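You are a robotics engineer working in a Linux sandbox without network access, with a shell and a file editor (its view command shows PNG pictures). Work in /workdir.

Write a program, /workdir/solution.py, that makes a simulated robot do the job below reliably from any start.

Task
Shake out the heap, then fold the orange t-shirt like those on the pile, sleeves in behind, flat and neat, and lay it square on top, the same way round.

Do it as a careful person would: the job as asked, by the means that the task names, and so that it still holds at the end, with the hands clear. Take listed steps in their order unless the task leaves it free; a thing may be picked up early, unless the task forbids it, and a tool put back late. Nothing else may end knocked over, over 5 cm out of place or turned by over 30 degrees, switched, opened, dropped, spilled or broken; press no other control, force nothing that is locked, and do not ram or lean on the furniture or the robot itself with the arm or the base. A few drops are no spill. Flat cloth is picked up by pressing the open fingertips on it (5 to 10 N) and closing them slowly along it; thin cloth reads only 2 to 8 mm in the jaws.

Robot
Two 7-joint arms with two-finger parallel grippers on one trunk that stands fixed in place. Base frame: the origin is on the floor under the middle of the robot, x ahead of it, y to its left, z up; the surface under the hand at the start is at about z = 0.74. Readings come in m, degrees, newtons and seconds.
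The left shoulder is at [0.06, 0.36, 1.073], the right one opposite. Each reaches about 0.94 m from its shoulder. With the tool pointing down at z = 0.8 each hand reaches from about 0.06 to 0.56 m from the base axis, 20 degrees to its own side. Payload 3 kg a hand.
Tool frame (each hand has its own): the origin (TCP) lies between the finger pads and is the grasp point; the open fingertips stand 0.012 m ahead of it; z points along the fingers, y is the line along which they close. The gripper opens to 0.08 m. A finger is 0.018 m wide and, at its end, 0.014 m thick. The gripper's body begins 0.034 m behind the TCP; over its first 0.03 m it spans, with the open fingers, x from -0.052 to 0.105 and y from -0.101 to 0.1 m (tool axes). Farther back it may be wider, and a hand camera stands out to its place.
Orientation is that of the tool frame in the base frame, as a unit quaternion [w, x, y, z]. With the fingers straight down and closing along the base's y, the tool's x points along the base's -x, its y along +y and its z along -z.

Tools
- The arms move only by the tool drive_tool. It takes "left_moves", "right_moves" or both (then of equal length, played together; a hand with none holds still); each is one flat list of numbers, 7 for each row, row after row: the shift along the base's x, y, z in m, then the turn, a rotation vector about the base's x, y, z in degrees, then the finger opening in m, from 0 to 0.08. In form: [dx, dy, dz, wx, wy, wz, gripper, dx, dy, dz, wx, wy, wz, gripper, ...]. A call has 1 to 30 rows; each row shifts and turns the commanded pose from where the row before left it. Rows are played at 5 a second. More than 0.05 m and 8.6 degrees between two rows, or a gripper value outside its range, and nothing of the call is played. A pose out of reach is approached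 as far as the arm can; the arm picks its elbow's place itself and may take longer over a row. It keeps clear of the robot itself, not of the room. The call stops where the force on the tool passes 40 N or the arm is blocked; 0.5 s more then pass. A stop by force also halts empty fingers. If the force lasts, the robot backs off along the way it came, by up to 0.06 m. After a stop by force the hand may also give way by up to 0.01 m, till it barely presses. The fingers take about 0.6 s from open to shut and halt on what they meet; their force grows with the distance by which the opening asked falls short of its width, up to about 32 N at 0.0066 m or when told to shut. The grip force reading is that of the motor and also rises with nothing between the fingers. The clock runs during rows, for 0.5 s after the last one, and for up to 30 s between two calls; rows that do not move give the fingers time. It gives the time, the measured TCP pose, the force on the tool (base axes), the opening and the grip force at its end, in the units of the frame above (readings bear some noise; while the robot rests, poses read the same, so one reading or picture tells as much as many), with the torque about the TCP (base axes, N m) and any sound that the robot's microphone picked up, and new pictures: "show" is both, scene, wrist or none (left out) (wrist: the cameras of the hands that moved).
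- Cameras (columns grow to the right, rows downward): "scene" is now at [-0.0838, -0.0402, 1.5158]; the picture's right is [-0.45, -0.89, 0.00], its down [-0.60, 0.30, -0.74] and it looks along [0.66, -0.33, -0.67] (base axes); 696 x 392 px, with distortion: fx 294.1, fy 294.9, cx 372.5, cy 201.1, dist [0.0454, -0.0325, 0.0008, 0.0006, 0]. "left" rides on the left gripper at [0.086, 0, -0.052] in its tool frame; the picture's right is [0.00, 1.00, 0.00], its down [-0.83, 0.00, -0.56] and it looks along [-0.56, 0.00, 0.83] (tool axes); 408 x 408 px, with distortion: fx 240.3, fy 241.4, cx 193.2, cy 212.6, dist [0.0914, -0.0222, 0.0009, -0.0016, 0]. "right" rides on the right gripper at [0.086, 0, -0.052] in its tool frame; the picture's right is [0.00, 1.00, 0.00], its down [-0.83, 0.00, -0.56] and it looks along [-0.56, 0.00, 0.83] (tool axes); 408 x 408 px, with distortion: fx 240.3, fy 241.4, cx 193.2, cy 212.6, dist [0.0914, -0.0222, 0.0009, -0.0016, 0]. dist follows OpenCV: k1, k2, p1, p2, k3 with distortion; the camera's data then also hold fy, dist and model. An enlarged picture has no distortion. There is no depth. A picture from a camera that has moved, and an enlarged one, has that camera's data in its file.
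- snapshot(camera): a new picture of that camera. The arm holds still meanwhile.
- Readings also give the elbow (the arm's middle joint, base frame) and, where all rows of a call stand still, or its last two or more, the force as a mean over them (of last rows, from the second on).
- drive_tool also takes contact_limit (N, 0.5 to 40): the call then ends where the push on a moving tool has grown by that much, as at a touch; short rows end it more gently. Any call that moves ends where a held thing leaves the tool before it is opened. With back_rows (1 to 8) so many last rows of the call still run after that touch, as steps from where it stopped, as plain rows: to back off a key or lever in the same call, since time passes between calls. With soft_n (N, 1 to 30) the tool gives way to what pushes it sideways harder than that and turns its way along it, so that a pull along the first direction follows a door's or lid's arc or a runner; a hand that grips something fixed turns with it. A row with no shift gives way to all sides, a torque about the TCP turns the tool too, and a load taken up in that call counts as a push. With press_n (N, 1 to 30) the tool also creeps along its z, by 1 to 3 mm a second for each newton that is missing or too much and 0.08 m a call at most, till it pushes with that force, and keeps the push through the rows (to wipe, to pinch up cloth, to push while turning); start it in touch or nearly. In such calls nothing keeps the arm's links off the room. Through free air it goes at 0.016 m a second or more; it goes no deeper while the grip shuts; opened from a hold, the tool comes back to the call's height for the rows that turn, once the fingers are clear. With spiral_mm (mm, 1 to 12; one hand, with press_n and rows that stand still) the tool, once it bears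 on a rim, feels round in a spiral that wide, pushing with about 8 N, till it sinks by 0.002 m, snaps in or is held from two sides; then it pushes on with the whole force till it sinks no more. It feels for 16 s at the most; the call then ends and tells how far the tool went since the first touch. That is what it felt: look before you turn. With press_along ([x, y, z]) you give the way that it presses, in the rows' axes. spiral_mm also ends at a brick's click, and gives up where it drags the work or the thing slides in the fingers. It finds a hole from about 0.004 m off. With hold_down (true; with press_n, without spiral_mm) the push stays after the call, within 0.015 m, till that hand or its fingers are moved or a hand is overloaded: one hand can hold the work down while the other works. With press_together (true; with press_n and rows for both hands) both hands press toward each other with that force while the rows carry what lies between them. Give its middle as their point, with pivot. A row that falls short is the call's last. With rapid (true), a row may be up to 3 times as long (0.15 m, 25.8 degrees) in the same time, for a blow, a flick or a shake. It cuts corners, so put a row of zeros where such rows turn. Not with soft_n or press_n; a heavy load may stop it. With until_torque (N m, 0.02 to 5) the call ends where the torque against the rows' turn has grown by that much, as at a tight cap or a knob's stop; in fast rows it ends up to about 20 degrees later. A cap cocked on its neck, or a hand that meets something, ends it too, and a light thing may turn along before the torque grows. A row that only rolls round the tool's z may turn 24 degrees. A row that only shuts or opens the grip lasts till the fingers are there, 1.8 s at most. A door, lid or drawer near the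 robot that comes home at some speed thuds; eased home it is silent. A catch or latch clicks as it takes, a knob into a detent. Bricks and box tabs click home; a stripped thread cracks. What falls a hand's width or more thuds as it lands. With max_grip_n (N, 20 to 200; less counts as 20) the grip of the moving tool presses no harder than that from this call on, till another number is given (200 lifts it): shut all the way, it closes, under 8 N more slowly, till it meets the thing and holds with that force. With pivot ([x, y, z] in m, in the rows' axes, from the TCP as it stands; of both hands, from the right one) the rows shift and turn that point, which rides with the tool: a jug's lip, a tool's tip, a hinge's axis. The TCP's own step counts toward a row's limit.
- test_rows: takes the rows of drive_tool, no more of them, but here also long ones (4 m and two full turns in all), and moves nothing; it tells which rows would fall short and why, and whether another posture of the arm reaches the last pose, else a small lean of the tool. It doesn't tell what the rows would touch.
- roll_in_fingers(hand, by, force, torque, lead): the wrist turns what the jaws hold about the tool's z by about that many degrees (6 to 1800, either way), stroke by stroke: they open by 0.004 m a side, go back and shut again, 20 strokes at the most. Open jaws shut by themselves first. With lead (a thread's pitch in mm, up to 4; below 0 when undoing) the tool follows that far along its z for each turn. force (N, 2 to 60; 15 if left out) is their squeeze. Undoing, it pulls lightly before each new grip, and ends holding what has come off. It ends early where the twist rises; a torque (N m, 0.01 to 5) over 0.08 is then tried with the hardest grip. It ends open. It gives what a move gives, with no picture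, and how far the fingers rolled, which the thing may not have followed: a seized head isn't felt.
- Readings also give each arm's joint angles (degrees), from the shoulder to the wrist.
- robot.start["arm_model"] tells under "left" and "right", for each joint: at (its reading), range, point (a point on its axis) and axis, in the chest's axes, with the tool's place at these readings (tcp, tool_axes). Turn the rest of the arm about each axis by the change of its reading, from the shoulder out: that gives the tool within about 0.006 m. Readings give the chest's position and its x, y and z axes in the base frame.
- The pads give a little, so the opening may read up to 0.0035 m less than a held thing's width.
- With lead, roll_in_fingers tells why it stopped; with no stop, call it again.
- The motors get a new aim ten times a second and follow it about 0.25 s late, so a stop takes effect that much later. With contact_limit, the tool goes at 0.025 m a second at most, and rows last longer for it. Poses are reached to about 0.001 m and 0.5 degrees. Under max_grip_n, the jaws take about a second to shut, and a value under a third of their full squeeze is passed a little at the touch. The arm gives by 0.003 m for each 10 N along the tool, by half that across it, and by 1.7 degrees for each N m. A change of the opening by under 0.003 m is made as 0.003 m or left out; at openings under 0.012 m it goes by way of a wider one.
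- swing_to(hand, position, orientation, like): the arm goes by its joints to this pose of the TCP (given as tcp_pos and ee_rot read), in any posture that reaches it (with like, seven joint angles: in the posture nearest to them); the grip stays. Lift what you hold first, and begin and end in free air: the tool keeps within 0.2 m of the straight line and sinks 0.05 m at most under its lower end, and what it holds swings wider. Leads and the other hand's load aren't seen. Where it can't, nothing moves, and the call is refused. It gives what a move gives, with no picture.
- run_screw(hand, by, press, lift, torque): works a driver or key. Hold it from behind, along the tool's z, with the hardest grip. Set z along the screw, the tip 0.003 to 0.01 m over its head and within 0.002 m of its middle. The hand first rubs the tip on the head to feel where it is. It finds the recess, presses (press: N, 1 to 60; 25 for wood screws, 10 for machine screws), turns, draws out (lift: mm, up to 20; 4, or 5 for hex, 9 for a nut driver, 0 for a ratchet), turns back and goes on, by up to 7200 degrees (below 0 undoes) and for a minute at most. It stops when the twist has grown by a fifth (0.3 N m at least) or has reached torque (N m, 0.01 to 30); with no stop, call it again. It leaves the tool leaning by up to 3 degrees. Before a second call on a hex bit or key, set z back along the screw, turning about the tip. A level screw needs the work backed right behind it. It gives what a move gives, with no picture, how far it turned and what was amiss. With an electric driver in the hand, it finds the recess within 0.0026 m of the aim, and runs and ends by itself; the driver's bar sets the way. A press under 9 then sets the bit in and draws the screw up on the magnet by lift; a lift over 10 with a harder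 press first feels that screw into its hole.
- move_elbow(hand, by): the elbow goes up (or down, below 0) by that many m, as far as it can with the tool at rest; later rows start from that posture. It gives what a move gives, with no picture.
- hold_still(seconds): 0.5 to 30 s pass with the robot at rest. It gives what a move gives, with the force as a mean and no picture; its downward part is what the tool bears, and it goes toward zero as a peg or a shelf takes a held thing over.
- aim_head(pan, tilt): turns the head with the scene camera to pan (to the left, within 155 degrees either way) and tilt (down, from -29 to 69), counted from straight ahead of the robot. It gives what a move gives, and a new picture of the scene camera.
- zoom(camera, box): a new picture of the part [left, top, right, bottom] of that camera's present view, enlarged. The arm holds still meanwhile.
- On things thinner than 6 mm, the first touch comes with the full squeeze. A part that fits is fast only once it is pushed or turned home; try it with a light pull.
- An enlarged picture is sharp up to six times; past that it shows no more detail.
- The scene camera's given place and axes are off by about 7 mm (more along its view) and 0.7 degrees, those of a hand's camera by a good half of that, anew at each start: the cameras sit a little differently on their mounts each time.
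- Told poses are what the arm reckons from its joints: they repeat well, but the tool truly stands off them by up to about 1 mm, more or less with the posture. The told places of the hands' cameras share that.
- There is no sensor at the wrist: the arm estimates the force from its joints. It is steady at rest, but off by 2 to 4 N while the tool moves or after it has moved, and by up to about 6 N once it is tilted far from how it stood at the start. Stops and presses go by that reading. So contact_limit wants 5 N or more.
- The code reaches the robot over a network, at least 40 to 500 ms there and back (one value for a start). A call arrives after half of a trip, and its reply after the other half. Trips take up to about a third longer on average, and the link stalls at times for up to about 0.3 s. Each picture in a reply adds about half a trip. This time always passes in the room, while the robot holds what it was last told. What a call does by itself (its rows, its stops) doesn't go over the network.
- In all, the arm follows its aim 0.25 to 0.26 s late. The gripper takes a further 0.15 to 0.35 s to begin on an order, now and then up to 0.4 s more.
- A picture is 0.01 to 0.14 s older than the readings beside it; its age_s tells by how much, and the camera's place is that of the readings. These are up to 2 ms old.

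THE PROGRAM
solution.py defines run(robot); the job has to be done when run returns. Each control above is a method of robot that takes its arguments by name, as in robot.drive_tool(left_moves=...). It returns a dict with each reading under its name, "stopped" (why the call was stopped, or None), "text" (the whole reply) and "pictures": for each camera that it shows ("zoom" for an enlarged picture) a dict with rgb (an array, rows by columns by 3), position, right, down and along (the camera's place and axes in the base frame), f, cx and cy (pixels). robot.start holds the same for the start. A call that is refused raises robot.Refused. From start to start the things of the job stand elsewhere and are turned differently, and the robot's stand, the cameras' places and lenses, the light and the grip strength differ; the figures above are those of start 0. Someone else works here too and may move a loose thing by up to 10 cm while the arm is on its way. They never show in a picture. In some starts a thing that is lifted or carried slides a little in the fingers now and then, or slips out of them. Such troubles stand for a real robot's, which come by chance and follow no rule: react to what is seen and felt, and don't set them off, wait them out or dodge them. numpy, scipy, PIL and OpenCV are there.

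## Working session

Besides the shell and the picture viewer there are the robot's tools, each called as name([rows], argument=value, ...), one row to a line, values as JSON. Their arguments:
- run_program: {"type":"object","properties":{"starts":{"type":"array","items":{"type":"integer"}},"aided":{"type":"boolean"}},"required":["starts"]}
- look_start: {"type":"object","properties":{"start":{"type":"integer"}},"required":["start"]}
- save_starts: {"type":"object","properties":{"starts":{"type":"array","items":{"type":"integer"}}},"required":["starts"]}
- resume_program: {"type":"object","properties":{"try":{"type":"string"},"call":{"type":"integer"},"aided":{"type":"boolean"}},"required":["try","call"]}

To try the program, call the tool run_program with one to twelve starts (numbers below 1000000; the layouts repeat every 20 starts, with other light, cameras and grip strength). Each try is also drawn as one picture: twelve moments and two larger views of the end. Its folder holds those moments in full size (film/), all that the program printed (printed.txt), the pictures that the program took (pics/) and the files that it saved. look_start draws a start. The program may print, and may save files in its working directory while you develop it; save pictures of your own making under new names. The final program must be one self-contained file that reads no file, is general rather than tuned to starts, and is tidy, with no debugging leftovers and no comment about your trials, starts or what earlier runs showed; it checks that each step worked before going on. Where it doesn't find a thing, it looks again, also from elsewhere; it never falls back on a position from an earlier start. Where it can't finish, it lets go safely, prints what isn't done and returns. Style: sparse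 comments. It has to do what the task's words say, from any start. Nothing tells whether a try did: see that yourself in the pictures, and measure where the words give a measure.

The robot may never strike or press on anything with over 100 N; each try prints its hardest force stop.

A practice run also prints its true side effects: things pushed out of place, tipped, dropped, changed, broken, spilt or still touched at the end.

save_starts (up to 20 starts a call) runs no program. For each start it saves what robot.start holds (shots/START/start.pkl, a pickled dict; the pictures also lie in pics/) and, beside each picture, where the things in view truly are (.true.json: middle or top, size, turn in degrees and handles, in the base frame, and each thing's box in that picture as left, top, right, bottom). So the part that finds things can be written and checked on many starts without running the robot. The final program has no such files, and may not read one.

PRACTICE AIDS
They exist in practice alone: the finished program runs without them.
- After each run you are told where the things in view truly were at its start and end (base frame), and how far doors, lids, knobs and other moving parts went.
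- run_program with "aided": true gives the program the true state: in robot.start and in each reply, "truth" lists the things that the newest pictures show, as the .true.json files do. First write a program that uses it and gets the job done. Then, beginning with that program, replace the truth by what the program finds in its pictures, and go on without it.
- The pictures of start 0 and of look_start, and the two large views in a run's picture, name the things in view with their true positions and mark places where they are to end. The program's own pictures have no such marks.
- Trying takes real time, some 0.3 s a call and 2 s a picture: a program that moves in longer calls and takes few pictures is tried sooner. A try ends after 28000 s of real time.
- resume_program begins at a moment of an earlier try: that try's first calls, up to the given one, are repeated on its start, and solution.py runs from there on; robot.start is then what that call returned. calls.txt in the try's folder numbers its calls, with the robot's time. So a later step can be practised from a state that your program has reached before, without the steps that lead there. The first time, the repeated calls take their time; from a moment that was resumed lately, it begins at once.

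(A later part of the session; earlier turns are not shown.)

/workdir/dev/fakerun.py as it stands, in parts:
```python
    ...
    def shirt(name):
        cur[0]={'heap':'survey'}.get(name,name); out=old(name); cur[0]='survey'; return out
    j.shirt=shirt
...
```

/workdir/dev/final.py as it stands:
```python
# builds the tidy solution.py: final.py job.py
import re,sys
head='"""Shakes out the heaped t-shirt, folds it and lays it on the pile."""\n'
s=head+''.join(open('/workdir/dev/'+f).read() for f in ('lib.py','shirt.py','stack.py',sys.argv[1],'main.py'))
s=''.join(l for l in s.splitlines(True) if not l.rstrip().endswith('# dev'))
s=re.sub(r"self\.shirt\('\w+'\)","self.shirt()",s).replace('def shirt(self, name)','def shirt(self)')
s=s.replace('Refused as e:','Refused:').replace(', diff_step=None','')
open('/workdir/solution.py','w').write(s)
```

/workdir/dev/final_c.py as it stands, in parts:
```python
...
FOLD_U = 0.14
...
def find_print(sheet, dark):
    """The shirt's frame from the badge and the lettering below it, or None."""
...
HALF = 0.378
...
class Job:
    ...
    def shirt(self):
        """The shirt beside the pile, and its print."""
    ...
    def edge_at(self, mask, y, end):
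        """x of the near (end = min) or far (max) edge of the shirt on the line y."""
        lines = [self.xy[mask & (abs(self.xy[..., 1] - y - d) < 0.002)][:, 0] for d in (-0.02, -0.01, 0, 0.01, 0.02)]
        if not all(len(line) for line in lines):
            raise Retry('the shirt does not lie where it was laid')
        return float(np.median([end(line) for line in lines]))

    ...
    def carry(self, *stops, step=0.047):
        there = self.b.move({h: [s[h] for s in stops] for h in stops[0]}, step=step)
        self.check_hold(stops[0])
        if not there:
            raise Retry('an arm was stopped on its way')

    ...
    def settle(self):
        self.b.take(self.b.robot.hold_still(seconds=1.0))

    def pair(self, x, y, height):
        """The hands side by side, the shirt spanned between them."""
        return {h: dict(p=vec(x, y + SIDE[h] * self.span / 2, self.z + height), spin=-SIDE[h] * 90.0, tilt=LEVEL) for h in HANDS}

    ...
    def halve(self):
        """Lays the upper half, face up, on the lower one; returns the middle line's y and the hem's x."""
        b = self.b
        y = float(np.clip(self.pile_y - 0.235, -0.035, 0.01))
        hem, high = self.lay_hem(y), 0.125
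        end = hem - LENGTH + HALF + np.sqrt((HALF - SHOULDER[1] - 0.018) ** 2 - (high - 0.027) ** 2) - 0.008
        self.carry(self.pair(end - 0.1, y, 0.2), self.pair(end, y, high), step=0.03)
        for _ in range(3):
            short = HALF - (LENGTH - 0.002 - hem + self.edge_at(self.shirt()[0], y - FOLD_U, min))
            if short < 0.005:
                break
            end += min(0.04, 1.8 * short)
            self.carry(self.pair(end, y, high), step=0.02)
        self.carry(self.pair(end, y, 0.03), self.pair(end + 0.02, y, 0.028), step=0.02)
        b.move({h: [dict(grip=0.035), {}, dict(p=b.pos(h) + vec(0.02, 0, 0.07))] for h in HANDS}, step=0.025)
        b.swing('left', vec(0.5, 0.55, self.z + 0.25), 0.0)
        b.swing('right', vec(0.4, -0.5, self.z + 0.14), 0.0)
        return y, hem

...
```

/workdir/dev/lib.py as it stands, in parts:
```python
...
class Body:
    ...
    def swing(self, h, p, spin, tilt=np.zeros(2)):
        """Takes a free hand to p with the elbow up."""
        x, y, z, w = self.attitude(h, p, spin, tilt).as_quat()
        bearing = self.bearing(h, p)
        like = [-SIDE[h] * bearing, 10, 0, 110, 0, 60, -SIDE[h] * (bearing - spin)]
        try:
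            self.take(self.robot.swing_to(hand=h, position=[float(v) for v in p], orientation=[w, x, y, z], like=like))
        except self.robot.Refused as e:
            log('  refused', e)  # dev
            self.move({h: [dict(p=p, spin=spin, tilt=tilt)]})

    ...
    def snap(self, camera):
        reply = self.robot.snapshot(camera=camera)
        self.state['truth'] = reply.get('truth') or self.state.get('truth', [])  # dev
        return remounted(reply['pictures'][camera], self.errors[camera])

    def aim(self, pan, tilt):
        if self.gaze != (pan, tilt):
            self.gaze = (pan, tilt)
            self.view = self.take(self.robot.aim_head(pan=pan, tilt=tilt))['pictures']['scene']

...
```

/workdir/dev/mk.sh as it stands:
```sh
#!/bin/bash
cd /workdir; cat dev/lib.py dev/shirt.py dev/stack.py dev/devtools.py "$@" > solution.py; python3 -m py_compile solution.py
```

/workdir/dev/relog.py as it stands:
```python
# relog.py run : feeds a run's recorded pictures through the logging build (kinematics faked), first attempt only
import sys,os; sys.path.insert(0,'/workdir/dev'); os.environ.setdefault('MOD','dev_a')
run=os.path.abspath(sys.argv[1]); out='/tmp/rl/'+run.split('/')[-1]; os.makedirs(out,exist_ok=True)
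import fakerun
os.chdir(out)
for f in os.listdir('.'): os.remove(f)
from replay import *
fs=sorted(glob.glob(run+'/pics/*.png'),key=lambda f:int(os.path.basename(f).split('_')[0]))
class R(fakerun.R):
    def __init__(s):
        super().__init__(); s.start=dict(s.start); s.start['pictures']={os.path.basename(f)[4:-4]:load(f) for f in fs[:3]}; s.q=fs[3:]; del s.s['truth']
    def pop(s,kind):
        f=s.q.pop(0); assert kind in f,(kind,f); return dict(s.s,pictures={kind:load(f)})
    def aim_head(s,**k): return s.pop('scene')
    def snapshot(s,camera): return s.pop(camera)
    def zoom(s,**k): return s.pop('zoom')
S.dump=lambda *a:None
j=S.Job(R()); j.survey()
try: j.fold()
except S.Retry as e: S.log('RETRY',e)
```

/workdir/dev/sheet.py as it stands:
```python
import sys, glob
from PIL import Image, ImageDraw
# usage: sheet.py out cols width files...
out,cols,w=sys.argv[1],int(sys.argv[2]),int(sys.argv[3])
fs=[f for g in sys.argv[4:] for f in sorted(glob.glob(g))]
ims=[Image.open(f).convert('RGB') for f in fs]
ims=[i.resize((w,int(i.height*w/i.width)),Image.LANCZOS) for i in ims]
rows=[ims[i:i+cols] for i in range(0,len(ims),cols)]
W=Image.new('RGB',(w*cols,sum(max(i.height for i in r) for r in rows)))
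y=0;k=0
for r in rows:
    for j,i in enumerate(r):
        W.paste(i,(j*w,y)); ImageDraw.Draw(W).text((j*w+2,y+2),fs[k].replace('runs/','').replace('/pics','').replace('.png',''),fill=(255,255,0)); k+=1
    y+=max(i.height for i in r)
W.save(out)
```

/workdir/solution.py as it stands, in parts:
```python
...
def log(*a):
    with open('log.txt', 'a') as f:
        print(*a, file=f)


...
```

```bash
cd /workdir; grep -v -e joints runs/036_start407/log.txt | cut -c1-220; python3 - <<'E'
import cv2,glob,numpy as np
ims=[]
for f in sorted(glob.glob('runs/036_start407/v*.png')):
    im=cv2.imread(f)
    if im.shape[1]==650: im=im[130:400,190:530]
    im=cv2.resize(im,(460,400),interpolation=cv2.INTER_CUBIC); cv2.putText(im,f.split('/')[-1],(3,15),0,0.5,(0,255,255),1); ims.append(im)
while len(ims)%4: ims.append(ims[0]*0)
cv2.imwrite('/tmp/s.png',np.vstack([np.hstack(ims[i:i+4]) for i in range(0,len(ims),4)]))
E
```

```text
[114.9] high: l [0.656, 0.159, 0.865] o=0.0023 r [0.657, -0.23, 0.865] o=0.003
      truth [[0.698, 0.193, 0.766], [0.701, -0.233, 0.743], [0.536, -0.225, 0.784], [0.524, 0.142, 0.792]] neck [0.694, -0.042, 0.806] open 0.42 top 0.871
high no print 0.4
[117.3] low20: l [0.676, 0.161, 0.768] o=0.0023 r [0.676, -0.23, 0.768] o=0.003
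      truth [[0.69, 0.187, 0.771], [0.696, -0.236, 0.742], [0.55, -0.223, 0.769], [0.537, 0.124, 0.762]] neck [0.704, -0.038, 0.746] open 0.42 top 0.805
low20 fold 0.402 half 0.362 by hem 0.381 badge [ 0.559 -0.022] turn -3.1
[118.6] low30: l [0.686, 0.16, 0.768] o=0.0023 r [0.687, -0.23, 0.768] o=0.003
      truth [[0.691, 0.19, 0.77], [0.696, -0.236, 0.741], [0.55, -0.224, 0.769], [0.546, 0.124, 0.759]] neck [0.705, -0.038, 0.746] open 0.42 top 0.803
low30 fold 0.402 half 0.362 by hem 0.381 badge [ 0.559 -0.022] turn -2.7
[119.9] low40: l [0.696, 0.16, 0.768] o=0.0023 r [0.696, -0.229, 0.768] o=0.003
      truth [[0.694, 0.192, 0.77], [0.697, -0.236, 0.741], [0.556, -0.225, 0.77], [0.556, 0.125, 0.757]] neck [0.71, -0.04, 0.745] open 0.43 top 0.804
low40 fold 0.404 half 0.367 by hem 0.383 badge [ 0.566 -0.023] turn -2.6
[127.0] halved: l [0.5, 0.55, 0.99] o=0.0353 r [0.4, -0.5, 0.88] o=0.035
      truth [[0.693, 0.189, 0.772], [0.696, -0.236, 0.742], [0.555, -0.225, 0.769], [0.555, 0.124, 0.757]] neck [0.71, -0.039, 0.745] open 0.43 top 0.804
halved: fold 0.404 half 0.366 by hem 0.383 skew 0.006 badge 0.012 turn -2.8
  stopped: stopped in row 6 (right hand): the held thing left the tool; the commanded pose is now the
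[142.8] pinched: l [0.686, -0.178, 0.76] o=0.0072 r [0.428, -0.163, 0.758] o=0.0071
      truth [[0.696, 0.18, 0.762], [0.699, -0.23, 0.743], [0.556, -0.212, 0.772], [0.554, 0.099, 0.762]] neck [0.726, -0.064, 0.743] open 0.4 top 0.79
pile [0.5849 0.3332] 3.44
[152.5] face: l [0.704, 0.008, 1.32] o=0.0066 r [0.496, -0.167, 1.32] o=0.0066
      truth [[0.707, -0.027, 0.932], [0.726, -0.004, 1.262], [0.693, -0.078, 1.16], [0.618, -0.052, 0.848]] neck [0.742, 0.031, 1.193] open 0.09 top 1.335
[165.8] placed: l [0.707, 0.221, 0.814] o=0.0065 r [0.434, 0.205, 0.814] o=0.0062
      truth [[0.68, 0.346, 0.783], [0.711, 0.259, 0.794], [0.646, 0.358, 0.796], [0.615, 0.29, 0.788]] neck [0.742, 0.341, 0.781] open 0.27 top 0.838
STACK edges [0.148 0.178 0.136 0.174] print [0.008, -0.015, -3.363] h [0.016 0.026 0.052] bumps 4 None the shirt does not lie flat
RESULT {'corners': [[0.123, -0.171], [-0.128, -0.179], [-0.134, 0.156], [0.122, 0.152]], 'own_corners': [[0.007, 0.096], [-0.079, 0.121], [0.021, 0.063], [-0.044, 0.028]], 'neck': [-0.002, 0.156]} top 0.058
```

View /tmp/s.png

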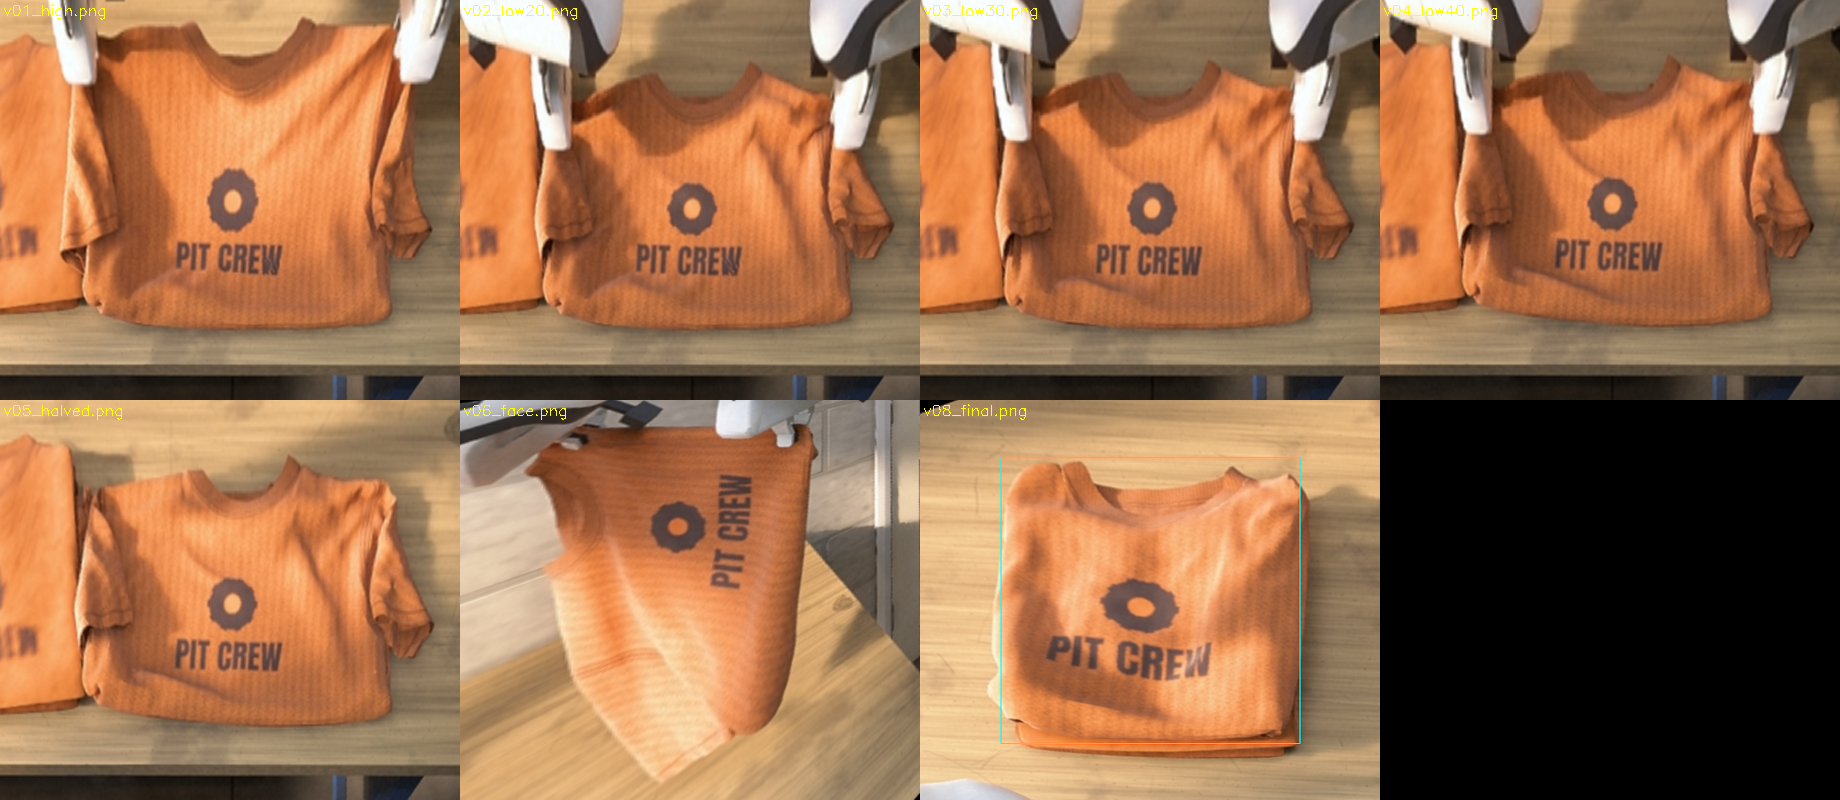

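```bash
cd /workdir; cp dev/job11.py dev/job12.py; python3 - <<'E'
p='dev/job12.py'
s=open(p).read()
old="""        self.carry(self.pair(end, y, 0.03), self.pair(end + 0.02, y, 0.028), step=0.02)
"""
new=old+"""        for pull in (0.035, 0.045):
            mask, dark = self.shirt('taut')
            frame = find_print(self.sheet, dark)
            log('taut', frame and round(frame.origin[0] - self.edge_at(mask, y - FOLD_U, min), 3))  # dev
            if frame is None or frame.origin[0] - self.edge_at(mask, y - FOLD_U, min) > HALF - 0.008:
                break
            self.carry(self.pair(end + pull, y, 0.028), step=0.02)
"""
assert old in s
s=s.replace(old,new).replace('"""Lays the upper half, face up, on the lower one; returns','"""Lays the upper half, face up and taut, on the lower one; returns')
open(p,'w').write(s)
E
bash dev/mk.sh dev/job12.py dev/e8.py; python3 dev/fakerun.py 2>&1 | tail -8; python3 dev/final.py job12.py; python3 -m py_compile solution.py; cp solution.py dev/final_d.py; diff dev/final_c.py dev/final_d.py
```

```text
    pic = self.look_table(pan)
  File "/workdir/dev/fakerun.py", line 32, in <lambda>
    cur=['survey']; j.look_table=lambda pan=0: (j.b.aim(0,45), pic(cur[0]))[1]
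                                                               ~~~^^^^^^^^
  File "/workdir/dev/fakerun.py", line 31, in pic
    d=pickle.load(open(sorted(glob.glob(D+'d*_'+name+'.pkl'))[0],'rb')); return d.get('pic') or d['head']
                       ~~~~~~~~~~~~~~~~~~~~~~~~~~~~~~~~~~~~~~^^^
IndexError: list index out of range
893c893
<         """Lays the upper half, face up, on the lower one; returns the middle line's y and the hem's x."""
---
>         """Lays the upper half, face up and taut, on the lower one; returns the middle line's y and the hem's x."""
905a906,911
>         for pull in (0.035, 0.045):
>             mask, dark = self.shirt()
>             frame = find_print(self.sheet, dark)
>             if frame is None or frame.origin[0] - self.edge_at(mask, y - FOLD_U, min) > HALF - 0.008:
>                 break
>             self.carry(self.pair(end + pull, y, 0.028), step=0.02)
```

```bash
cd /workdir; sed -i "s/{'heap':'survey'}/{'heap':'survey','taut':'halved'}/" dev/fakerun.py; bash dev/mk.sh dev/job12.py dev/e8.py; python3 dev/fakerun.py 2>&1 | tail -8; grep taut /tmp/fr/log.txt | cut -c1-100; cp dev/final_d.py solution.py; python3 -m py_compile solution.py; grep -nE "\b(log|note|dump|save|report)\(" solution.py | grep -v np.log; cmp solution.py dev/final_d.py && echo same
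```

```text
True [ 0.351 -0.38 ] 0.182294692888427
the print does not show on top
133.0
177.0 True
the shirt was held back to front
231.6
[71.0] taut: l [0.721, 0.16, 0.767] o=0.007 r [0.721, -0.23, 0.767] o=0.007
taut 0.367
[71.8] taut: l [0.736, 0.16, 0.767] o=0.007 r [0.736, -0.23, 0.767] o=0.007
taut 0.367
same
```

run_program(starts=[507,510,511,508,512,513,514,515,516,517,518,519])

```text
start 507: the program ran to its end; ended at 376 s after 189 calls; force stops 0; side effects: none; picture: runs/037_start507/film.png
truly, at the start (base frame, m): orange t-shirt middle [0.648, -0.213, 0.784], its own corners (two of the hem, then the upper outer ends) [[0.742, -0.205, 0.743], [0.638, -0.231, 0.742], [0.729, -0.088, 0.752], [0.717, -0.272, 0.741]], the middle of its top edge [0.539, -0.181, 0.744], 12% lying open; folded orange t-shirt middle [0.588, 0.334, 0.769], turned -86.0 degrees; folded orange t-shirt middle [0.603, 0.343, 0.749], turned -89.0 degrees
truly, at the end (base frame, m): orange t-shirt middle [0.526, 0.348, 0.792], its own corners (two of the hem, then the upper outer ends) [[0.49, 0.283, 0.781], [0.507, 0.429, 0.793], [0.652, 0.373, 0.786], [0.62, 0.282, 0.78]], the middle of its top edge [0.747, 0.35, 0.781], 32% lying open; folded orange t-shirt middle [0.588, 0.334, 0.769], turned -86.0 degrees; folded orange t-shirt middle [0.603, 0.343, 0.749], turned -89.0 degrees
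Not done: the shirt is not folded neatly on the pile (the shirt is not in sight).

start 510: the program ran to its end; ended at 253 s after 111 calls; force stops 0; side effects: none; picture: runs/037_start510/film.png
truly, at the start (base frame, m): orange t-shirt middle [0.649, -0.212, 0.784], its own corners (two of the hem, then the upper outer ends) [[0.742, -0.205, 0.743], [0.638, -0.231, 0.742], [0.729, -0.087, 0.752], [0.717, -0.272, 0.741]], the middle of its top edge [0.539, -0.181, 0.744], 12% lying open; folded orange t-shirt middle [0.583, 0.382, 0.769], turned -94.0 degrees; folded orange t-shirt middle [0.6, 0.38, 0.749], turned -97.0 degrees
truly, at the end (base frame, m): orange t-shirt middle [0.573, 0.377, 0.792], its own corners (two of the hem, then the upper outer ends) [[0.685, 0.364, 0.781], [0.698, 0.301, 0.786], [0.648, 0.363, 0.799], [0.617, 0.336, 0.787]], the middle of its top edge [0.75, 0.357, 0.781], 29% lying open

start 511: the program ran to its end; ended at 536 s after 281 calls; force stops 0; side effects: none; picture: runs/037_start511/film.png
truly, at the start (base frame, m): orange t-shirt middle [0.648, -0.213, 0.784], its own corners (two of the hem, then the upper outer ends) [[0.742, -0.205, 0.743], [0.638, -0.231, 0.742], [0.729, -0.088, 0.752], [0.717, -0.272, 0.741]], the middle of its top edge [0.539, -0.181, 0.744], 12% lying open; folded orange t-shirt middle [0.587, 0.368, 0.769], turned -94.0 degrees; folded orange t-shirt middle [0.604, 0.366, 0.749], turned -97.0 degrees
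truly, at the end (base frame, m): orange t-shirt middle [0.558, 0.373, 0.792], its own corners (two of the hem, then the upper outer ends) [[0.659, 0.363, 0.781], [0.661, 0.336, 0.793], [0.666, 0.398, 0.796], [0.613, 0.37, 0.786]], the middle of its top edge [0.736, 0.373, 0.781], 28% lying open

start 508: the program ran to its end; ended at 253 s after 106 calls; force stops 0; side effects: none; picture: runs/037_start508/film.png
truly, at the start (base frame, m): orange t-shirt middle [0.632, -0.167, 0.784], its own corners (two of the hem, then the upper outer ends) [[0.538, -0.175, 0.743], [0.642, -0.149, 0.742], [0.551, -0.292, 0.752], [0.563, -0.108, 0.741]], the middle of its top edge [0.741, -0.199, 0.744], 12% lying open; folded orange t-shirt middle [0.58, 0.391, 0.769], turned -85.0 degrees; folded orange t-shirt middle [0.595, 0.401, 0.749], turned -88.0 degrees
truly, at the end (base frame, m): orange t-shirt middle [0.571, 0.381, 0.791], its own corners (two of the hem, then the upper outer ends) [[0.684, 0.383, 0.783], [0.691, 0.315, 0.796], [0.647, 0.411, 0.795], [0.651, 0.328, 0.781]], the middle of its top edge [0.751, 0.392, 0.781], 29% lying open

start 512: the program ran to its end; ended at 268 s after 128 calls; force stops 0; side effects: none; picture: runs/037_start512/film.png
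truly, at the start (base frame, m): orange t-shirt middle [0.632, -0.167, 0.784], its own corners (two of the hem, then the upper outer ends) [[0.538, -0.175, 0.743], [0.642, -0.149, 0.742], [0.551, -0.292, 0.752], [0.563, -0.108, 0.741]], the middle of its top edge [0.741, -0.199, 0.744], 12% lying open; folded orange t-shirt middle [0.589, 0.382, 0.769], turned -99.0 degrees; folded orange t-shirt middle [0.605, 0.383, 0.749], turned -101.0 degrees
truly, at the end (base frame, m): orange t-shirt middle [0.581, 0.374, 0.791], its own corners (two of the hem, then the upper outer ends) [[0.678, 0.347, 0.782], [0.685, 0.272, 0.788], [0.668, 0.361, 0.792], [0.636, 0.306, 0.78]], the middle of its top edge [0.759, 0.35, 0.781], 30% lying open

start 513: the program ran to its end; ended at 223 s after 117 calls; force stops 2, the hardest at 40 N; side effects: none; picture: runs/037_start513/film.png
truly, at the start (base frame, m): orange t-shirt middle [0.632, -0.167, 0.784], its own corners (two of the hem, then the upper outer ends) [[0.538, -0.175, 0.743], [0.642, -0.149, 0.742], [0.551, -0.292, 0.752], [0.563, -0.108, 0.741]], the middle of its top edge [0.741, -0.199, 0.744], 12% lying open; folded orange t-shirt middle [0.594, 0.395, 0.769], turned -84.0 degrees; folded orange t-shirt middle [0.608, 0.407, 0.749], turned -86.0 degrees
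truly, at the end (base frame, m): orange t-shirt middle [0.586, 0.394, 0.792], its own corners (two of the hem, then the upper outer ends) [[0.701, 0.41, 0.782], [0.7, 0.347, 0.792], [0.673, 0.427, 0.801], [0.651, 0.351, 0.784]], the middle of its top edge [0.757, 0.409, 0.781], 29% lying open

start 514: the program ran to its end; ended at 226 s after 102 calls; force stops 0; side effects: none; picture: runs/037_start514/film.png
truly, at the start (base frame, m): orange t-shirt middle [0.649, -0.212, 0.784], its own corners (two of the hem, then the upper outer ends) [[0.742, -0.205, 0.743], [0.638, -0.231, 0.742], [0.729, -0.087, 0.752], [0.717, -0.272, 0.741]], the middle of its top edge [0.539, -0.181, 0.744], 12% lying open; folded orange t-shirt middle [0.582, 0.358, 0.769], turned -87.0 degrees; folded orange t-shirt middle [0.598, 0.366, 0.749], turned -89.0 degrees
truly, at the end (base frame, m): orange t-shirt middle [0.568, 0.351, 0.791], its own corners (two of the hem, then the upper outer ends) [[0.674, 0.323, 0.783], [0.692, 0.266, 0.787], [0.652, 0.371, 0.789], [0.647, 0.289, 0.78]], the middle of its top edge [0.747, 0.367, 0.781], 28% lying open

start 515: the program ran to its end; ended at 232 s after 111 calls; force stops 0; side effects: none; picture: runs/037_start515/film.png
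truly, at the start (base frame, m): orange t-shirt middle [0.649, -0.212, 0.784], its own corners (two of the hem, then the upper outer ends) [[0.742, -0.205, 0.743], [0.638, -0.231, 0.742], [0.729, -0.087, 0.752], [0.717, -0.272, 0.741]], the middle of its top edge [0.539, -0.181, 0.744], 12% lying open; folded orange t-shirt middle [0.568, 0.382, 0.769], turned -84.0 degrees; folded orange t-shirt middle [0.583, 0.392, 0.749], turned -87.0 degrees
truly, at the end (base frame, m): orange t-shirt middle [0.548, 0.372, 0.791], its own corners (two of the hem, then the upper outer ends) [[0.648, 0.372, 0.793], [0.685, 0.298, 0.787], [0.62, 0.399, 0.795], [0.635, 0.32, 0.781]], the middle of its top edge [0.735, 0.386, 0.781], 30% lying open

start 516: the program ran to its end; ended at 495 s after 249 calls; force stops 0; side effects: none; picture: runs/037_start516/film.png
truly, at the start (base frame, m): orange t-shirt middle [0.632, -0.167, 0.784], its own corners (two of the hem, then the upper outer ends) [[0.538, -0.175, 0.743], [0.642, -0.149, 0.742], [0.551, -0.292, 0.752], [0.563, -0.108, 0.741]], the middle of its top edge [0.741, -0.199, 0.744], 12% lying open; folded orange t-shirt middle [0.586, 0.352, 0.769], turned -83.0 degrees; folded orange t-shirt middle [0.601, 0.366, 0.749], turned -85.0 degrees
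truly, at the end (base frame, m): orange t-shirt middle [0.553, 0.345, 0.791], its own corners (two of the hem, then the upper outer ends) [[0.65, 0.387, 0.79], [0.595, 0.354, 0.791], [0.64, 0.365, 0.788], [0.618, 0.319, 0.781]], the middle of its top edge [0.747, 0.366, 0.781], 32% lying open

start 517: the program ran to its end; ended at 258 s after 121 calls; force stops 0; side effects: none; picture: runs/037_start517/film.png
truly, at the start (base frame, m): orange t-shirt middle [0.632, -0.167, 0.784], its own corners (two of the hem, then the upper outer ends) [[0.538, -0.175, 0.743], [0.642, -0.149, 0.742], [0.551, -0.292, 0.752], [0.563, -0.108, 0.741]], the middle of its top edge [0.741, -0.199, 0.744], 12% lying open; folded orange t-shirt middle [0.592, 0.352, 0.769], turned -87.0 degrees; folded orange t-shirt middle [0.607, 0.36, 0.749], turned -89.0 degrees
truly, at the end (base frame, m): orange t-shirt middle [0.568, 0.349, 0.79], its own corners (two of the hem, then the upper outer ends) [[0.677, 0.37, 0.781], [0.708, 0.292, 0.793], [0.649, 0.376, 0.79], [0.604, 0.328, 0.787]], the middle of its top edge [0.745, 0.352, 0.781], 30% lying open

start 518: the program ran to its end; ended at 203 s after 101 calls; force stops 0; side effects: none; picture: runs/037_start518/film.png
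truly, at the start (base frame, m): orange t-shirt middle [0.632, -0.167, 0.784], its own corners (two of the hem, then the upper outer ends) [[0.538, -0.175, 0.743], [0.642, -0.149, 0.742], [0.551, -0.292, 0.752], [0.563, -0.108, 0.741]], the middle of its top edge [0.741, -0.199, 0.744], 12% lying open; folded orange t-shirt middle [0.565, 0.372, 0.769], turned -88.0 degrees; folded orange t-shirt middle [0.582, 0.378, 0.749], turned -91.0 degrees
truly, at the end (base frame, m): orange t-shirt middle [0.556, 0.365, 0.791], its own corners (two of the hem, then the upper outer ends) [[0.669, 0.36, 0.788], [0.68, 0.295, 0.789], [0.642, 0.384, 0.793], [0.636, 0.305, 0.78]], the middle of its top edge [0.737, 0.373, 0.781], 29% lying open

start 519: the program ran to its end; ended at 860 s after 415 calls; force stops 0; side effects: none; picture: runs/037_start519/film.png
truly, at the start (base frame, m): orange t-shirt middle [0.632, -0.167, 0.784], its own corners (two of the hem, then the upper outer ends) [[0.538, -0.175, 0.743], [0.642, -0.149, 0.742], [0.551, -0.292, 0.752], [0.563, -0.108, 0.741]], the middle of its top edge [0.741, -0.199, 0.744], 12% lying open; folded orange t-shirt middle [0.593, 0.345, 0.769], turned -85.0 degrees; folded orange t-shirt middle [0.608, 0.355, 0.749], turned -88.0 degrees
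truly, at the end (base frame, m): orange t-shirt middle [0.559, 0.35, 0.792], its own corners (two of the hem, then the upper outer ends) [[0.613, 0.343, 0.786], [0.691, 0.283, 0.788], [0.605, 0.341, 0.799], [0.641, 0.339, 0.781]], the middle of its top edge [0.726, 0.4, 0.782], 29% lying open
```

```bash
cd /workdir; ls -d runs/037_* | MOD=final_d OMP_NUM_THREADS=1 xargs -P 6 -n 1 python3 dev/replay.py 2>&1 | cut -c1-220; python3 dev/sheet.py /tmp/s037.png 6 300 /tmp/rp/037_*_last.png
```

```text
037_start507 pile [0.586 0.332] 3.6 z 0.7395
   100 edges [0.142 0.232 0.146 0.172] print [0.004, -0.023, -0.402] h [0.01  0.02  0.056] bumps 5 the shirt sticks out over the pile the shirt does not lie flat
037_start508 pile [0.579 0.39 ] 5.0 z 0.7404
   099 edges [0.152 0.178 0.14  0.182] print [0.002, -0.008, -0.8] h [0.016 0.024 0.038] bumps 4 None None
   123 edges [0.152 0.178 0.14  0.182] print [0.003, -0.008, -0.545] h [0.012 0.022 0.032] bumps 0 None None
037_start513 pile [0.592 0.395] 6.5 z 0.7403
   096 edges [0.148 0.178 0.142 0.176] print [0.008, -0.004, -1.07] h [0.014 0.026 0.044] bumps 5 None the shirt does not lie flat
   117 edges [0.149 0.178 0.144 0.176] print [0.008, -0.004, -1.513] h [0.012 0.026 0.034] bumps 2 None None
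   134 edges [0.148 0.178 0.144 0.176] print [0.008, -0.005, -1.105] h [0.012 0.026 0.032] bumps 1 None None
037_start512 pile [0.59  0.381] -8.4 z 0.7401
   099 edges [0.154 0.178 0.142 0.182] print [0.001, -0.007, -0.125] h [0.014 0.026 0.05 ] bumps 5 None the shirt does not lie flat
   127 edges [0.154 0.176 0.142 0.182] print [0.002, -0.007, -0.38] h [0.01  0.024 0.038] bumps 3 None None
   147 edges [0.154 0.176 0.142 0.182] print [0.001, -0.006, -0.935] h [0.012 0.024 0.038] bumps 2 None None
037_start510 pile [0.584 0.382] -4.0 z 0.7401
   089 edges [0.15  0.176 0.144 0.176] print [0.006, -0.007, -2.927] h [0.014 0.026 0.044] bumps 4 None the shirt does not lie flat
   114 edges [0.152 0.176 0.144 0.178] print [0.006, -0.006, -2.848] h [0.012 0.024 0.034] bumps 1 None None
   128 edges [0.152 0.176 0.144 0.178] print [0.005, -0.006, -3.194] h [0.012 0.024 0.032] bumps 1 None None
037_start511 pile [0.587 0.368] -4.1 z 0.7397
   265 edges [0.144 0.194 0.146 0.168] print [-0.008, -0.022, 1.244] h [0.02  0.03  0.058] bumps 5 None the shirt does not lie flat
   290 edges [0.144 0.192 0.148 0.168] print [-0.007, -0.022, -0.702] h [0.018 0.026 0.036] bumps 2 None None
   306 edges [0.144 0.194 0.148 0.168] print [-0.007, -0.023, 0.169] h [0.018 0.026 0.034] bumps 1 None None
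037_start514 pile [0.581 0.356] 3.2 z 0.7413
   096 edges [0.144 0.186 0.142 0.176] print [0.015, -0.012, -0.37] h [0.012 0.026 0.042] bumps 3 None the shirt does not lie flat
   117 edges [0.144 0.186 0.142 0.177] print [0.015, -0.014, -0.344] h [0.01  0.024 0.032] bumps 0 None None
037_start515 pile [0.567 0.381] 5.5 z 0.7406
   098 edges [0.152 0.19  0.14  0.176] print [0.001, -0.024, -2.217] h [0.014 0.022 0.038] bumps 2 None None
   116 edges [0.152 0.19  0.14  0.176] print [0.001, -0.024, -1.57] h [0.012 0.024 0.032] bumps 1 None None
   130 edges [0.152 0.188 0.14  0.176] print [0.001, -0.024, -1.833] h [0.01  0.022 0.032] bumps 0 None None
037_start518 pile [0.565 0.371] 2.1 z 0.7407
   098 edges [0.148 0.18  0.14  0.18 ] print [0.003, -0.008, -1.21] h [0.016 0.026 0.04 ] bumps 2 None the shirt does not lie flat
   115 edges [0.146 0.18  0.14  0.18 ] print [0.003, -0.008, -0.38] h [0.014 0.026 0.032] bumps 0 None None
037_start516 pile [0.585 0.352] 7.3 z 0.74
   239 edges [0.154 0.198 0.148 0.172] print [-0.002, -0.019, 0.46] h [0.016 0.022 0.04 ] bumps 3 None the shirt does not lie flat
   258 edges [0.154 0.198 0.148 0.172] print [-0.001, -0.02, -0.091] h [0.014 0.022 0.032] bumps 2 None None
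   274 edges [0.156 0.198 0.148 0.172] print [-0.001, -0.02, -0.101] h [0.014 0.022 0.032] bumps 1 None None
037_start519 pile [0.592 0.345] 4.4 z 0.74
   394 edges [0.146 0.21  0.15  0.17 ] print [0.007, -0.012, 6.338] h [0.012 0.03  0.046] bumps 5 the shirt does not lie square on the pile the shirt does not lie flat
   419 edges [0.146 0.208 0.152 0.17 ] print [0.008, -0.013, 5.284] h [0.01  0.026 0.036] bumps 5 the shirt sticks out over the pile None
   444 edges [0.148 0.206 0.152 0.17 ] print [0.008, -0.012, 5.106] h [0.01  0.026 0.036] bumps 1 None None
037_start517 pile [0.591 0.352] 3.5 z 0.7398
   100 edges [0.146 0.19  0.15  0.17 ] print [0.0, -0.019, -1.811] h [0.01  0.022 0.042] bumps 4 None the shirt does not lie flat
   124 edges [0.144 0.19  0.154 0.17 ] print [0.0, -0.019, -1.886] h [0.01  0.022 0.034] bumps 2 None None
   141 edges [0.148 0.188 0.152 0.17 ] print [0.0, -0.019, -1.03] h [0.01  0.022 0.032] bumps 1 None None
```

View /tmp/s037.png

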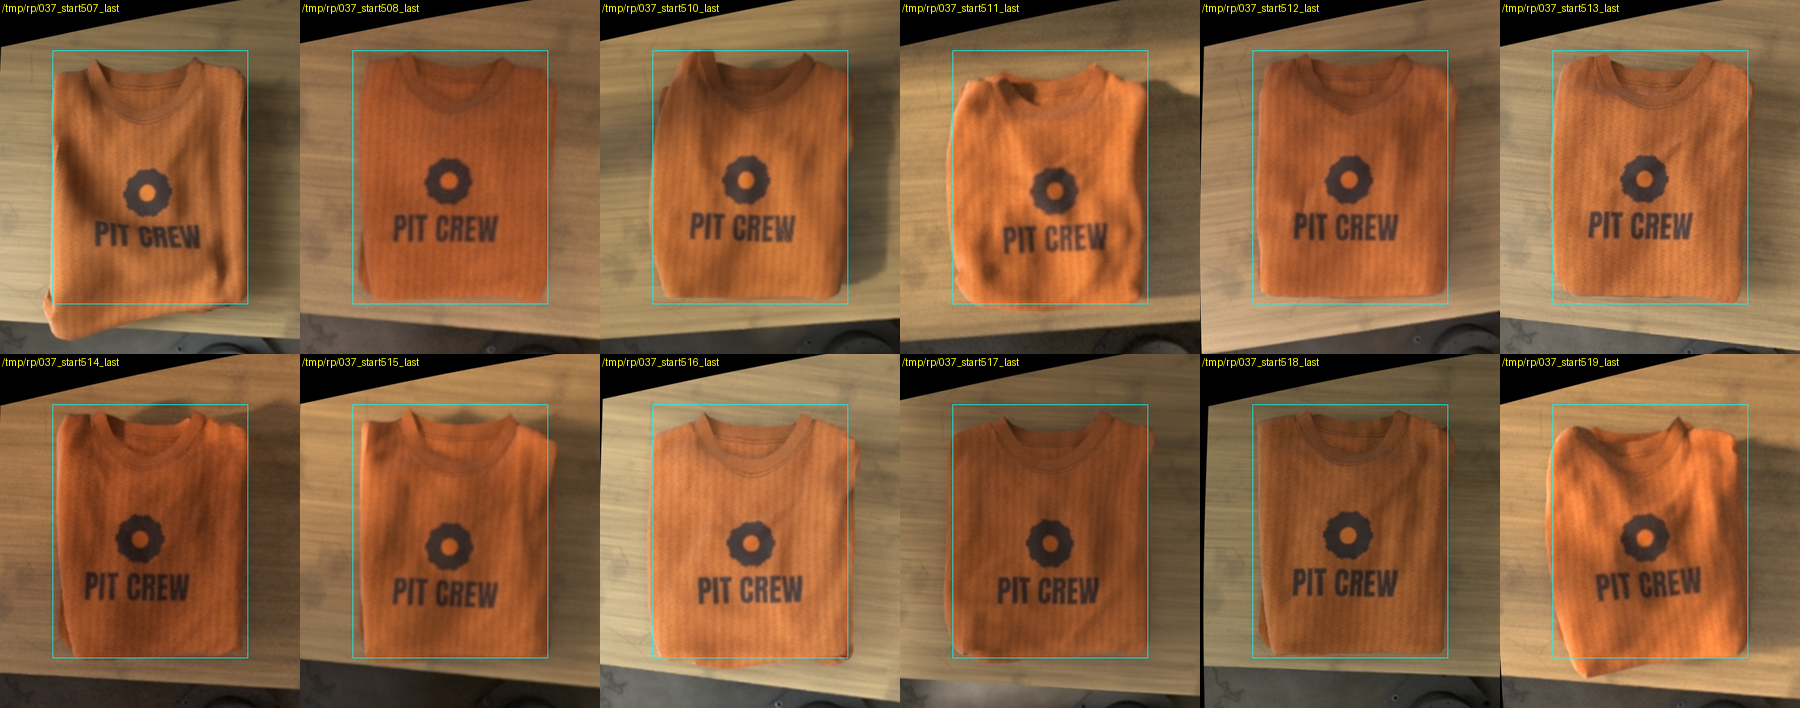

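```bash
cd /workdir; bash dev/mk.sh dev/job12.py dev/e8.py; cp solution.py dev/dev_a.py; cp dev/final_d.py solution.py; sed -i "s/^j=S.Job(R()); j.survey()/j=S.Job(R()); j.survey()\nimport inspect\nj.b.aim=(lambda old: (lambda p,t: None if inspect.stack()[1].function=='hang' else old(p,t)))(j.b.aim)/" dev/relog.py; ls -d runs/037_* | OMP_NUM_THREADS=1 xargs -P 6 -I{} sh -c 'python3 dev/relog.py {} >/dev/null 2>/tmp/err_$(basename {})'; for s in 507 511 516 519 508 510 512 513 514 515 517 518; do echo == $s $(tail -1 /tmp/err_037_start$s | cut -c1-120); grep -E "^(hem |short|halved|taut|collar|RETRY|hangs)" /tmp/rl/037_start$s/log.txt | cut -c1-200 | tr '\n' ';'; echo; done
```

```text
== 507 AssertionError: ('zoom', '/workdir/runs/037_start507/pics/100_left.png')
hangs 0.842;collar [ 0.666 -0.134] 142 0.0024;collar [ 0.667 -0.136] 143 0.0065 0.0024;hem 0.696 skew 0.006;short -0.007;taut 0.367;taut 0.368;halved: fold 0.4 half 0.372 by hem 0.387 skew 0.002 badge 0.003 turn -2.2;
== 511
hangs 0.526;RETRY the shirt is not held by an end;
== 516 AssertionError: ('zoom', '/workdir/runs/037_start516/pics/071_scene.png')
hangs 0.696;collar [ 0.656 -0.219] 131 0.0013;collar [ 0.647 -0.216] 131 -0.0004 0.0014;
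== 519
hangs 0.704;collar [ 0.611 -0.012] 136 0.0023;collar [ 0.614 -0.009] 136 -0.0021 0.0021;hem 0.632 skew -0.014;hem 0.622 skew -0.014;hem 0.622 skew -0.014;RETRY the hem did not come to lie straight;
== 508 AssertionError: ('zoom', '/workdir/runs/037_start508/pics/099_left.png')
hangs 0.706;collar [ 0.656 -0.159] 133 0.0016;collar [ 0.659 -0.159] 133 0.0016 0.0018;hem 0.686 skew 0.006;short -0.005;taut 0.369;taut 0.37;halved: fold 0.392 half 0.371 by hem 0.389 skew -0.004 badge 0.005 turn -2.3;
== 510 AssertionError: ('zoom', '/workdir/runs/037_start510/pics/089_left.png')
hangs 0.836;collar [ 0.677 -0.143] 140 0.002;collar [ 0.678 -0.143] 140 0.0016 0.0021;hem 0.706 skew 0.0;short 0.001;taut 0.376;halved: fold 0.398 half 0.376 by hem 0.375 skew 0.004 badge 0.008 turn -2.1;
== 512 AssertionError: ('zoom', '/workdir/runs/037_start512/pics/099_left.png')
hangs 0.716;collar [ 0.653 -0.189] 131 0.0016;collar [ 0.656 -0.189] 132 0.0039 0.0018;hem 0.69 skew 0.008;short -0.003;taut 0.37;taut 0.37;halved: fold 0.392 half 0.372 by hem 0.385 skew 0.0 badge 0.002 turn -1.8;
== 513 AssertionError: ('zoom', '/workdir/runs/037_start513/pics/096_left.png')
hangs 0.704;collar [ 0.653 -0.159] 131 0.0018;collar [ 0.657 -0.158] 132 0.0069 0.0021;hem 0.688 skew 0.016;short 0.003;taut 0.382;halved: fold 0.38 half 0.382 by hem 0.375 skew 0.018 badge 0.0 turn 1.1;
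== 514 AssertionError: ('zoom', '/workdir/runs/037_start514/pics/096_left.png')
hangs 0.818;collar [ 0.656 -0.108] 143 0.0022;collar [ 0.657 -0.107] 142 0.0013 0.002;hem 0.686 skew 0.002;short -0.003;taut 0.369;taut 0.372;halved: fold 0.384 half 0.371 by hem 0.381 skew -0.004 badge 0.009 turn -2.5;
== 515 AssertionError: ('zoom', '/workdir/runs/037_start515/pics/098_left.png')
hangs 0.854;collar [ 0.643 -0.137] 137 0.002;collar [ 0.644 -0.137] 137 -0.0005 0.0019;hem 0.688 skew -0.01;short -0.003;taut 0.365;taut 0.365;halved: fold 0.394 half 0.365 by hem 0.389 skew -0.008 badge 0.012 turn -3.0;
== 517 AssertionError: ('zoom', '/workdir/runs/037_start517/pics/100_left.png')
hangs 0.736;collar [ 0.65  -0.199] 132 0.0013;collar [ 0.652 -0.198] 133 0.0009 0.0015;hem 0.698 skew 0.004;short 0.001;taut 0.37;taut 0.371;halved: fold 0.394 half 0.371 by hem 0.379 skew 0.0 badge 0.003 turn -2.1;
== 518 AssertionError: ('zoom', '/workdir/runs/037_start518/pics/098_left.png')
hangs 0.69;collar [ 0.653 -0.154] 132 0.0021;collar [ 0.654 -0.154] 132 0.0065 0.0019;hem 0.696 skew -0.006;short 0.001;taut 0.367;taut 0.369;halved: fold 0.398 half 0.371 by hem 0.385 skew -0.008 badge 0.001 turn -1.4;
```

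```bash
cd /workdir; for s in 507 511 516 519; do echo == $s; sed -n 40,135p runs/037_start$s/calls.txt | sed 's/drive_tool/D/;s/swing_to/SW/;s/snapshot/snap/;s/aim_head/aim/;s/hold_still/hold/;s/ s / /' | tr '\n' ';'; echo; done; python3 - <<'E'
import cv2,numpy as np
ims=[cv2.imread(f'/workdir/runs/037_start{s}/film.png')[:600] for s in (507,511,516,519)]
cv2.imwrite('/tmp/s.png',cv2.resize(np.vstack([np.hstack(ims[:2]),np.hstack(ims[2:])]),None,fx=0.76,fy=0.76,interpolation=cv2.INTER_AREA))
E
```

```text
== 507
40 92.8 zoom;41 95.8 D;42 98.2 SW;43 98.7 zoom;44 102.3 SW;45 105.5 D;46 113.0 D;47 114.8 D;48 119.4 D;49 122.1 D;50 124.2 D;51 129.6 D;52 130.0 zoom;53 133.8 D;54 134.3 zoom;55 136.8 D;56 137.3 zoom;57 138.9 D;58 139.4 zoom;59 140.9 D;60 142.9 D;61 146.1 SW;62 149.0 SW;63 149.6 zoom;64 156.0 D;65 165.8 D;66 167.0 D;67 171.3 D;68 172.5 D;69 174.7 D;70 175.2 zoom;71 178.4 D;72 180.5 hold;73 185.7 D;74 189.7 D;75 192.9 D;76 195.9 SW;77 199.4 SW;78 199.9 snap;79 202.5 SW;80 202.9 snap;81 205.3 SW;82 205.8 snap;83 208.1 SW;84 208.6 snap;85 214.0 SW;86 216.1 D;87 217.2 SW;88 219.3 D;89 221.9 SW;90 224.5 SW;91 226.3 D;92 229.1 D;93 230.7 D;94 232.5 D;95 233.6 SW;96 235.9 D;97 238.6 SW;98 241.8 SW;99 243.6 D;100 246.4 D;101 248.1 D;102 249.7 D;103 250.9 SW;104 252.4 D;105 255.7 SW;106 258.2 SW;107 260.0 D;108 264.8 D;109 267.4 D;110 268.9 D;111 270.1 SW;112 271.8 D;113 274.4 SW;114 274.9 zoom;115 275.6 zoom;116 277.6 aim;117 278.3 zoom;118 280.6 aim;119 281.3 zoom;120 283.1 D;121 284.4 SW;122 286.0 D;123 287.1 SW;124 288.9 aim;125 289.6 zoom;126 290.3 zoom;127 292.2 aim;128 293.0 zoom;129 295.4 aim;130 296.1 zoom;131 297.9 D;132 299.1 SW;133 300.7 D;134 301.9 SW;135 303.7 aim;
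== 511
40 64.6 D;41 69.2 D;42 71.5 D;43 72.7 aim;44 74.3 hold;45 74.3 snap;46 77.5 D;47 78.8 aim;48 78.8 zoom;49 83.6 D;50 91.8 D;51 93.3 D;52 97.2 D;53 98.4 aim;54 98.5 zoom;55 100.1 D;56 102.2 D;57 102.2 zoom;58 103.0 D;59 103.1 zoom;60 103.8 D;61 103.9 zoom;62 105.7 D;63 110.1 D;64 111.3 aim;65 111.4 zoom;66 114.5 D;67 116.3 D;68 120.6 D;69 122.2 D;70 123.3 D;71 125.2 SW;72 126.4 D;73 129.3 SW;74 129.4 zoom;75 132.1 SW;76 133.6 D;77 145.9 D;78 146.8 D;79 151.7 D;80 154.0 D;81 155.3 aim;82 156.8 hold;83 156.9 snap;84 160.1 D;85 161.3 aim;86 161.4 zoom;87 165.8 D;88 168.7 D;89 169.4 D;90 173.2 D;91 174.5 aim;92 174.5 zoom;93 175.9 D;94 178.0 D;95 178.1 zoom;96 178.8 D;97 178.9 zoom;98 179.7 D;99 179.7 zoom;100 181.7 D;101 186.2 D;102 187.5 aim;103 187.6 zoom;104 190.8 D;105 192.5 D;106 196.8 D;107 198.4 D;108 199.5 D;109 202.2 SW;110 203.3 D;111 206.2 SW;112 206.2 zoom;113 209.8 SW;114 211.4 D;115 220.5 D;116 222.0 D;117 226.9 D;118 229.2 D;119 230.4 aim;120 232.0 hold;121 232.1 snap;122 235.3 D;123 236.5 aim;124 236.6 zoom;125 240.2 D;126 242.9 D;127 243.7 D;128 247.4 D;129 248.6 aim;130 248.7 zoom;131 250.4 D;132 252.5 D;133 252.5 zoom;134 253.4 D;135 253.5 zoom;
== 516
40 70.0 D;41 71.3 aim;42 71.5 zoom;43 72.6 D;44 74.2 D;45 76.6 SW;46 76.7 zoom;47 80.4 SW;48 82.9 D;49 91.3 D;50 92.4 D;51 93.2 D;52 98.1 D;53 99.3 D;54 102.1 SW;55 103.0 D;56 105.6 D;57 107.9 D;58 109.2 aim;59 110.9 hold;60 111.0 snap;61 112.0 D;62 113.6 hold;63 120.3 D;64 122.2 D;65 123.7 SW;66 125.0 aim;67 125.2 zoom;68 125.3 zoom;69 127.7 SW;70 127.8 snap;71 131.8 D;72 136.2 D;73 137.0 D;74 141.7 D;75 144.0 D;76 145.3 aim;77 147.0 hold;78 147.1 snap;79 150.5 D;80 151.8 aim;81 151.9 zoom;82 156.8 D;83 159.0 D;84 159.8 D;85 164.5 D;86 165.8 aim;87 166.0 zoom;88 168.0 D;89 170.1 D;90 170.2 zoom;91 171.1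 D;92 171.2 zoom;93 172.2 D;94 172.3 zoom;95 174.2 D;96 178.7 D;97 180.0 aim;98 180.2 zoom;99 183.4 D;100 185.2 D;101 189.6 D;102 191.2 D;103 192.4 D;104 194.3 SW;105 195.5 D;106 198.4 SW;107 198.5 zoom;108 199.9 SW;109 200.1 zoom;110 203.4 SW;111 206.4 SW;112 208.2 D;113 216.0 D;114 218.2 D;115 219.6 D;116 227.4 D;117 228.8 D;118 232.6 D;119 234.7 D;120 236.0 aim;121 236.2 zoom;122 238.2 D;123 242.4 D;124 244.0 D;125 245.2 D;126 249.4 SW;127 250.6 D;128 252.8 SW;129 254.0 D;130 254.8 SW;131 256.0 D;132 256.8 SW;133 258.1 aim;134 258.3 zoom;135 258.5 zoom;
== 519
40 72.1 D;41 73.5 aim;42 73.8 zoom;43 75.7 D;44 78.5 SW;45 78.7 zoom;46 81.5 SW;47 84.8 D;48 87.7 D;49 88.6 D;50 93.0 D;51 96.2 D;52 98.8 D;53 104.7 D;54 104.9 zoom;55 108.5 D;56 111.0 D;57 113.5 D;58 119.4 D;59 119.6 zoom;60 123.2 D;61 125.7 D;62 128.3 D;63 133.2 D;64 133.4 zoom;65 135.4 D;66 138.2 SW;67 139.8 D;68 144.0 D;69 146.5 D;70 147.9 aim;71 149.6 hold;72 149.8 snap;73 152.3 D;74 153.9 hold;75 158.5 D;76 160.1 D;77 163.5 SW;78 164.9 aim;79 165.2 zoom;80 165.5 zoom;81 168.6 SW;82 168.8 snap;83 171.6 D;84 174.3 D;85 176.0 D;86 180.7 D;87 183.2 D;88 184.6 aim;89 186.3 hold;90 186.6 snap;91 190.0 D;92 191.4 aim;93 191.6 zoom;94 193.4 D;95 193.6 zoom;96 198.2 D;97 200.9 D;98 201.8 D;99 205.8 D;100 207.2 aim;101 207.5 zoom;102 209.1 D;103 211.3 D;104 211.5 zoom;105 212.7 D;106 212.8 zoom;107 214.0 D;108 214.2 zoom;109 216.4 D;110 221.7 D;111 223.1 aim;112 223.4 zoom;113 226.7 D;114 229.0 D;115 233.5 D;116 235.4 D;117 236.7 D;118 239.6 SW;119 241.1 D;120 243.9 SW;121 244.1 zoom;122 245.6 SW;123 245.8 zoom;124 249.2 SW;125 252.3 SW;126 254.2 D;127 257.1 D;128 258.6 D;129 260.3 D;130 264.4 D;131 266.8 D;132 268.2 aim;133 268.5 zoom;134 270.8 D;135 275.2 D;
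```

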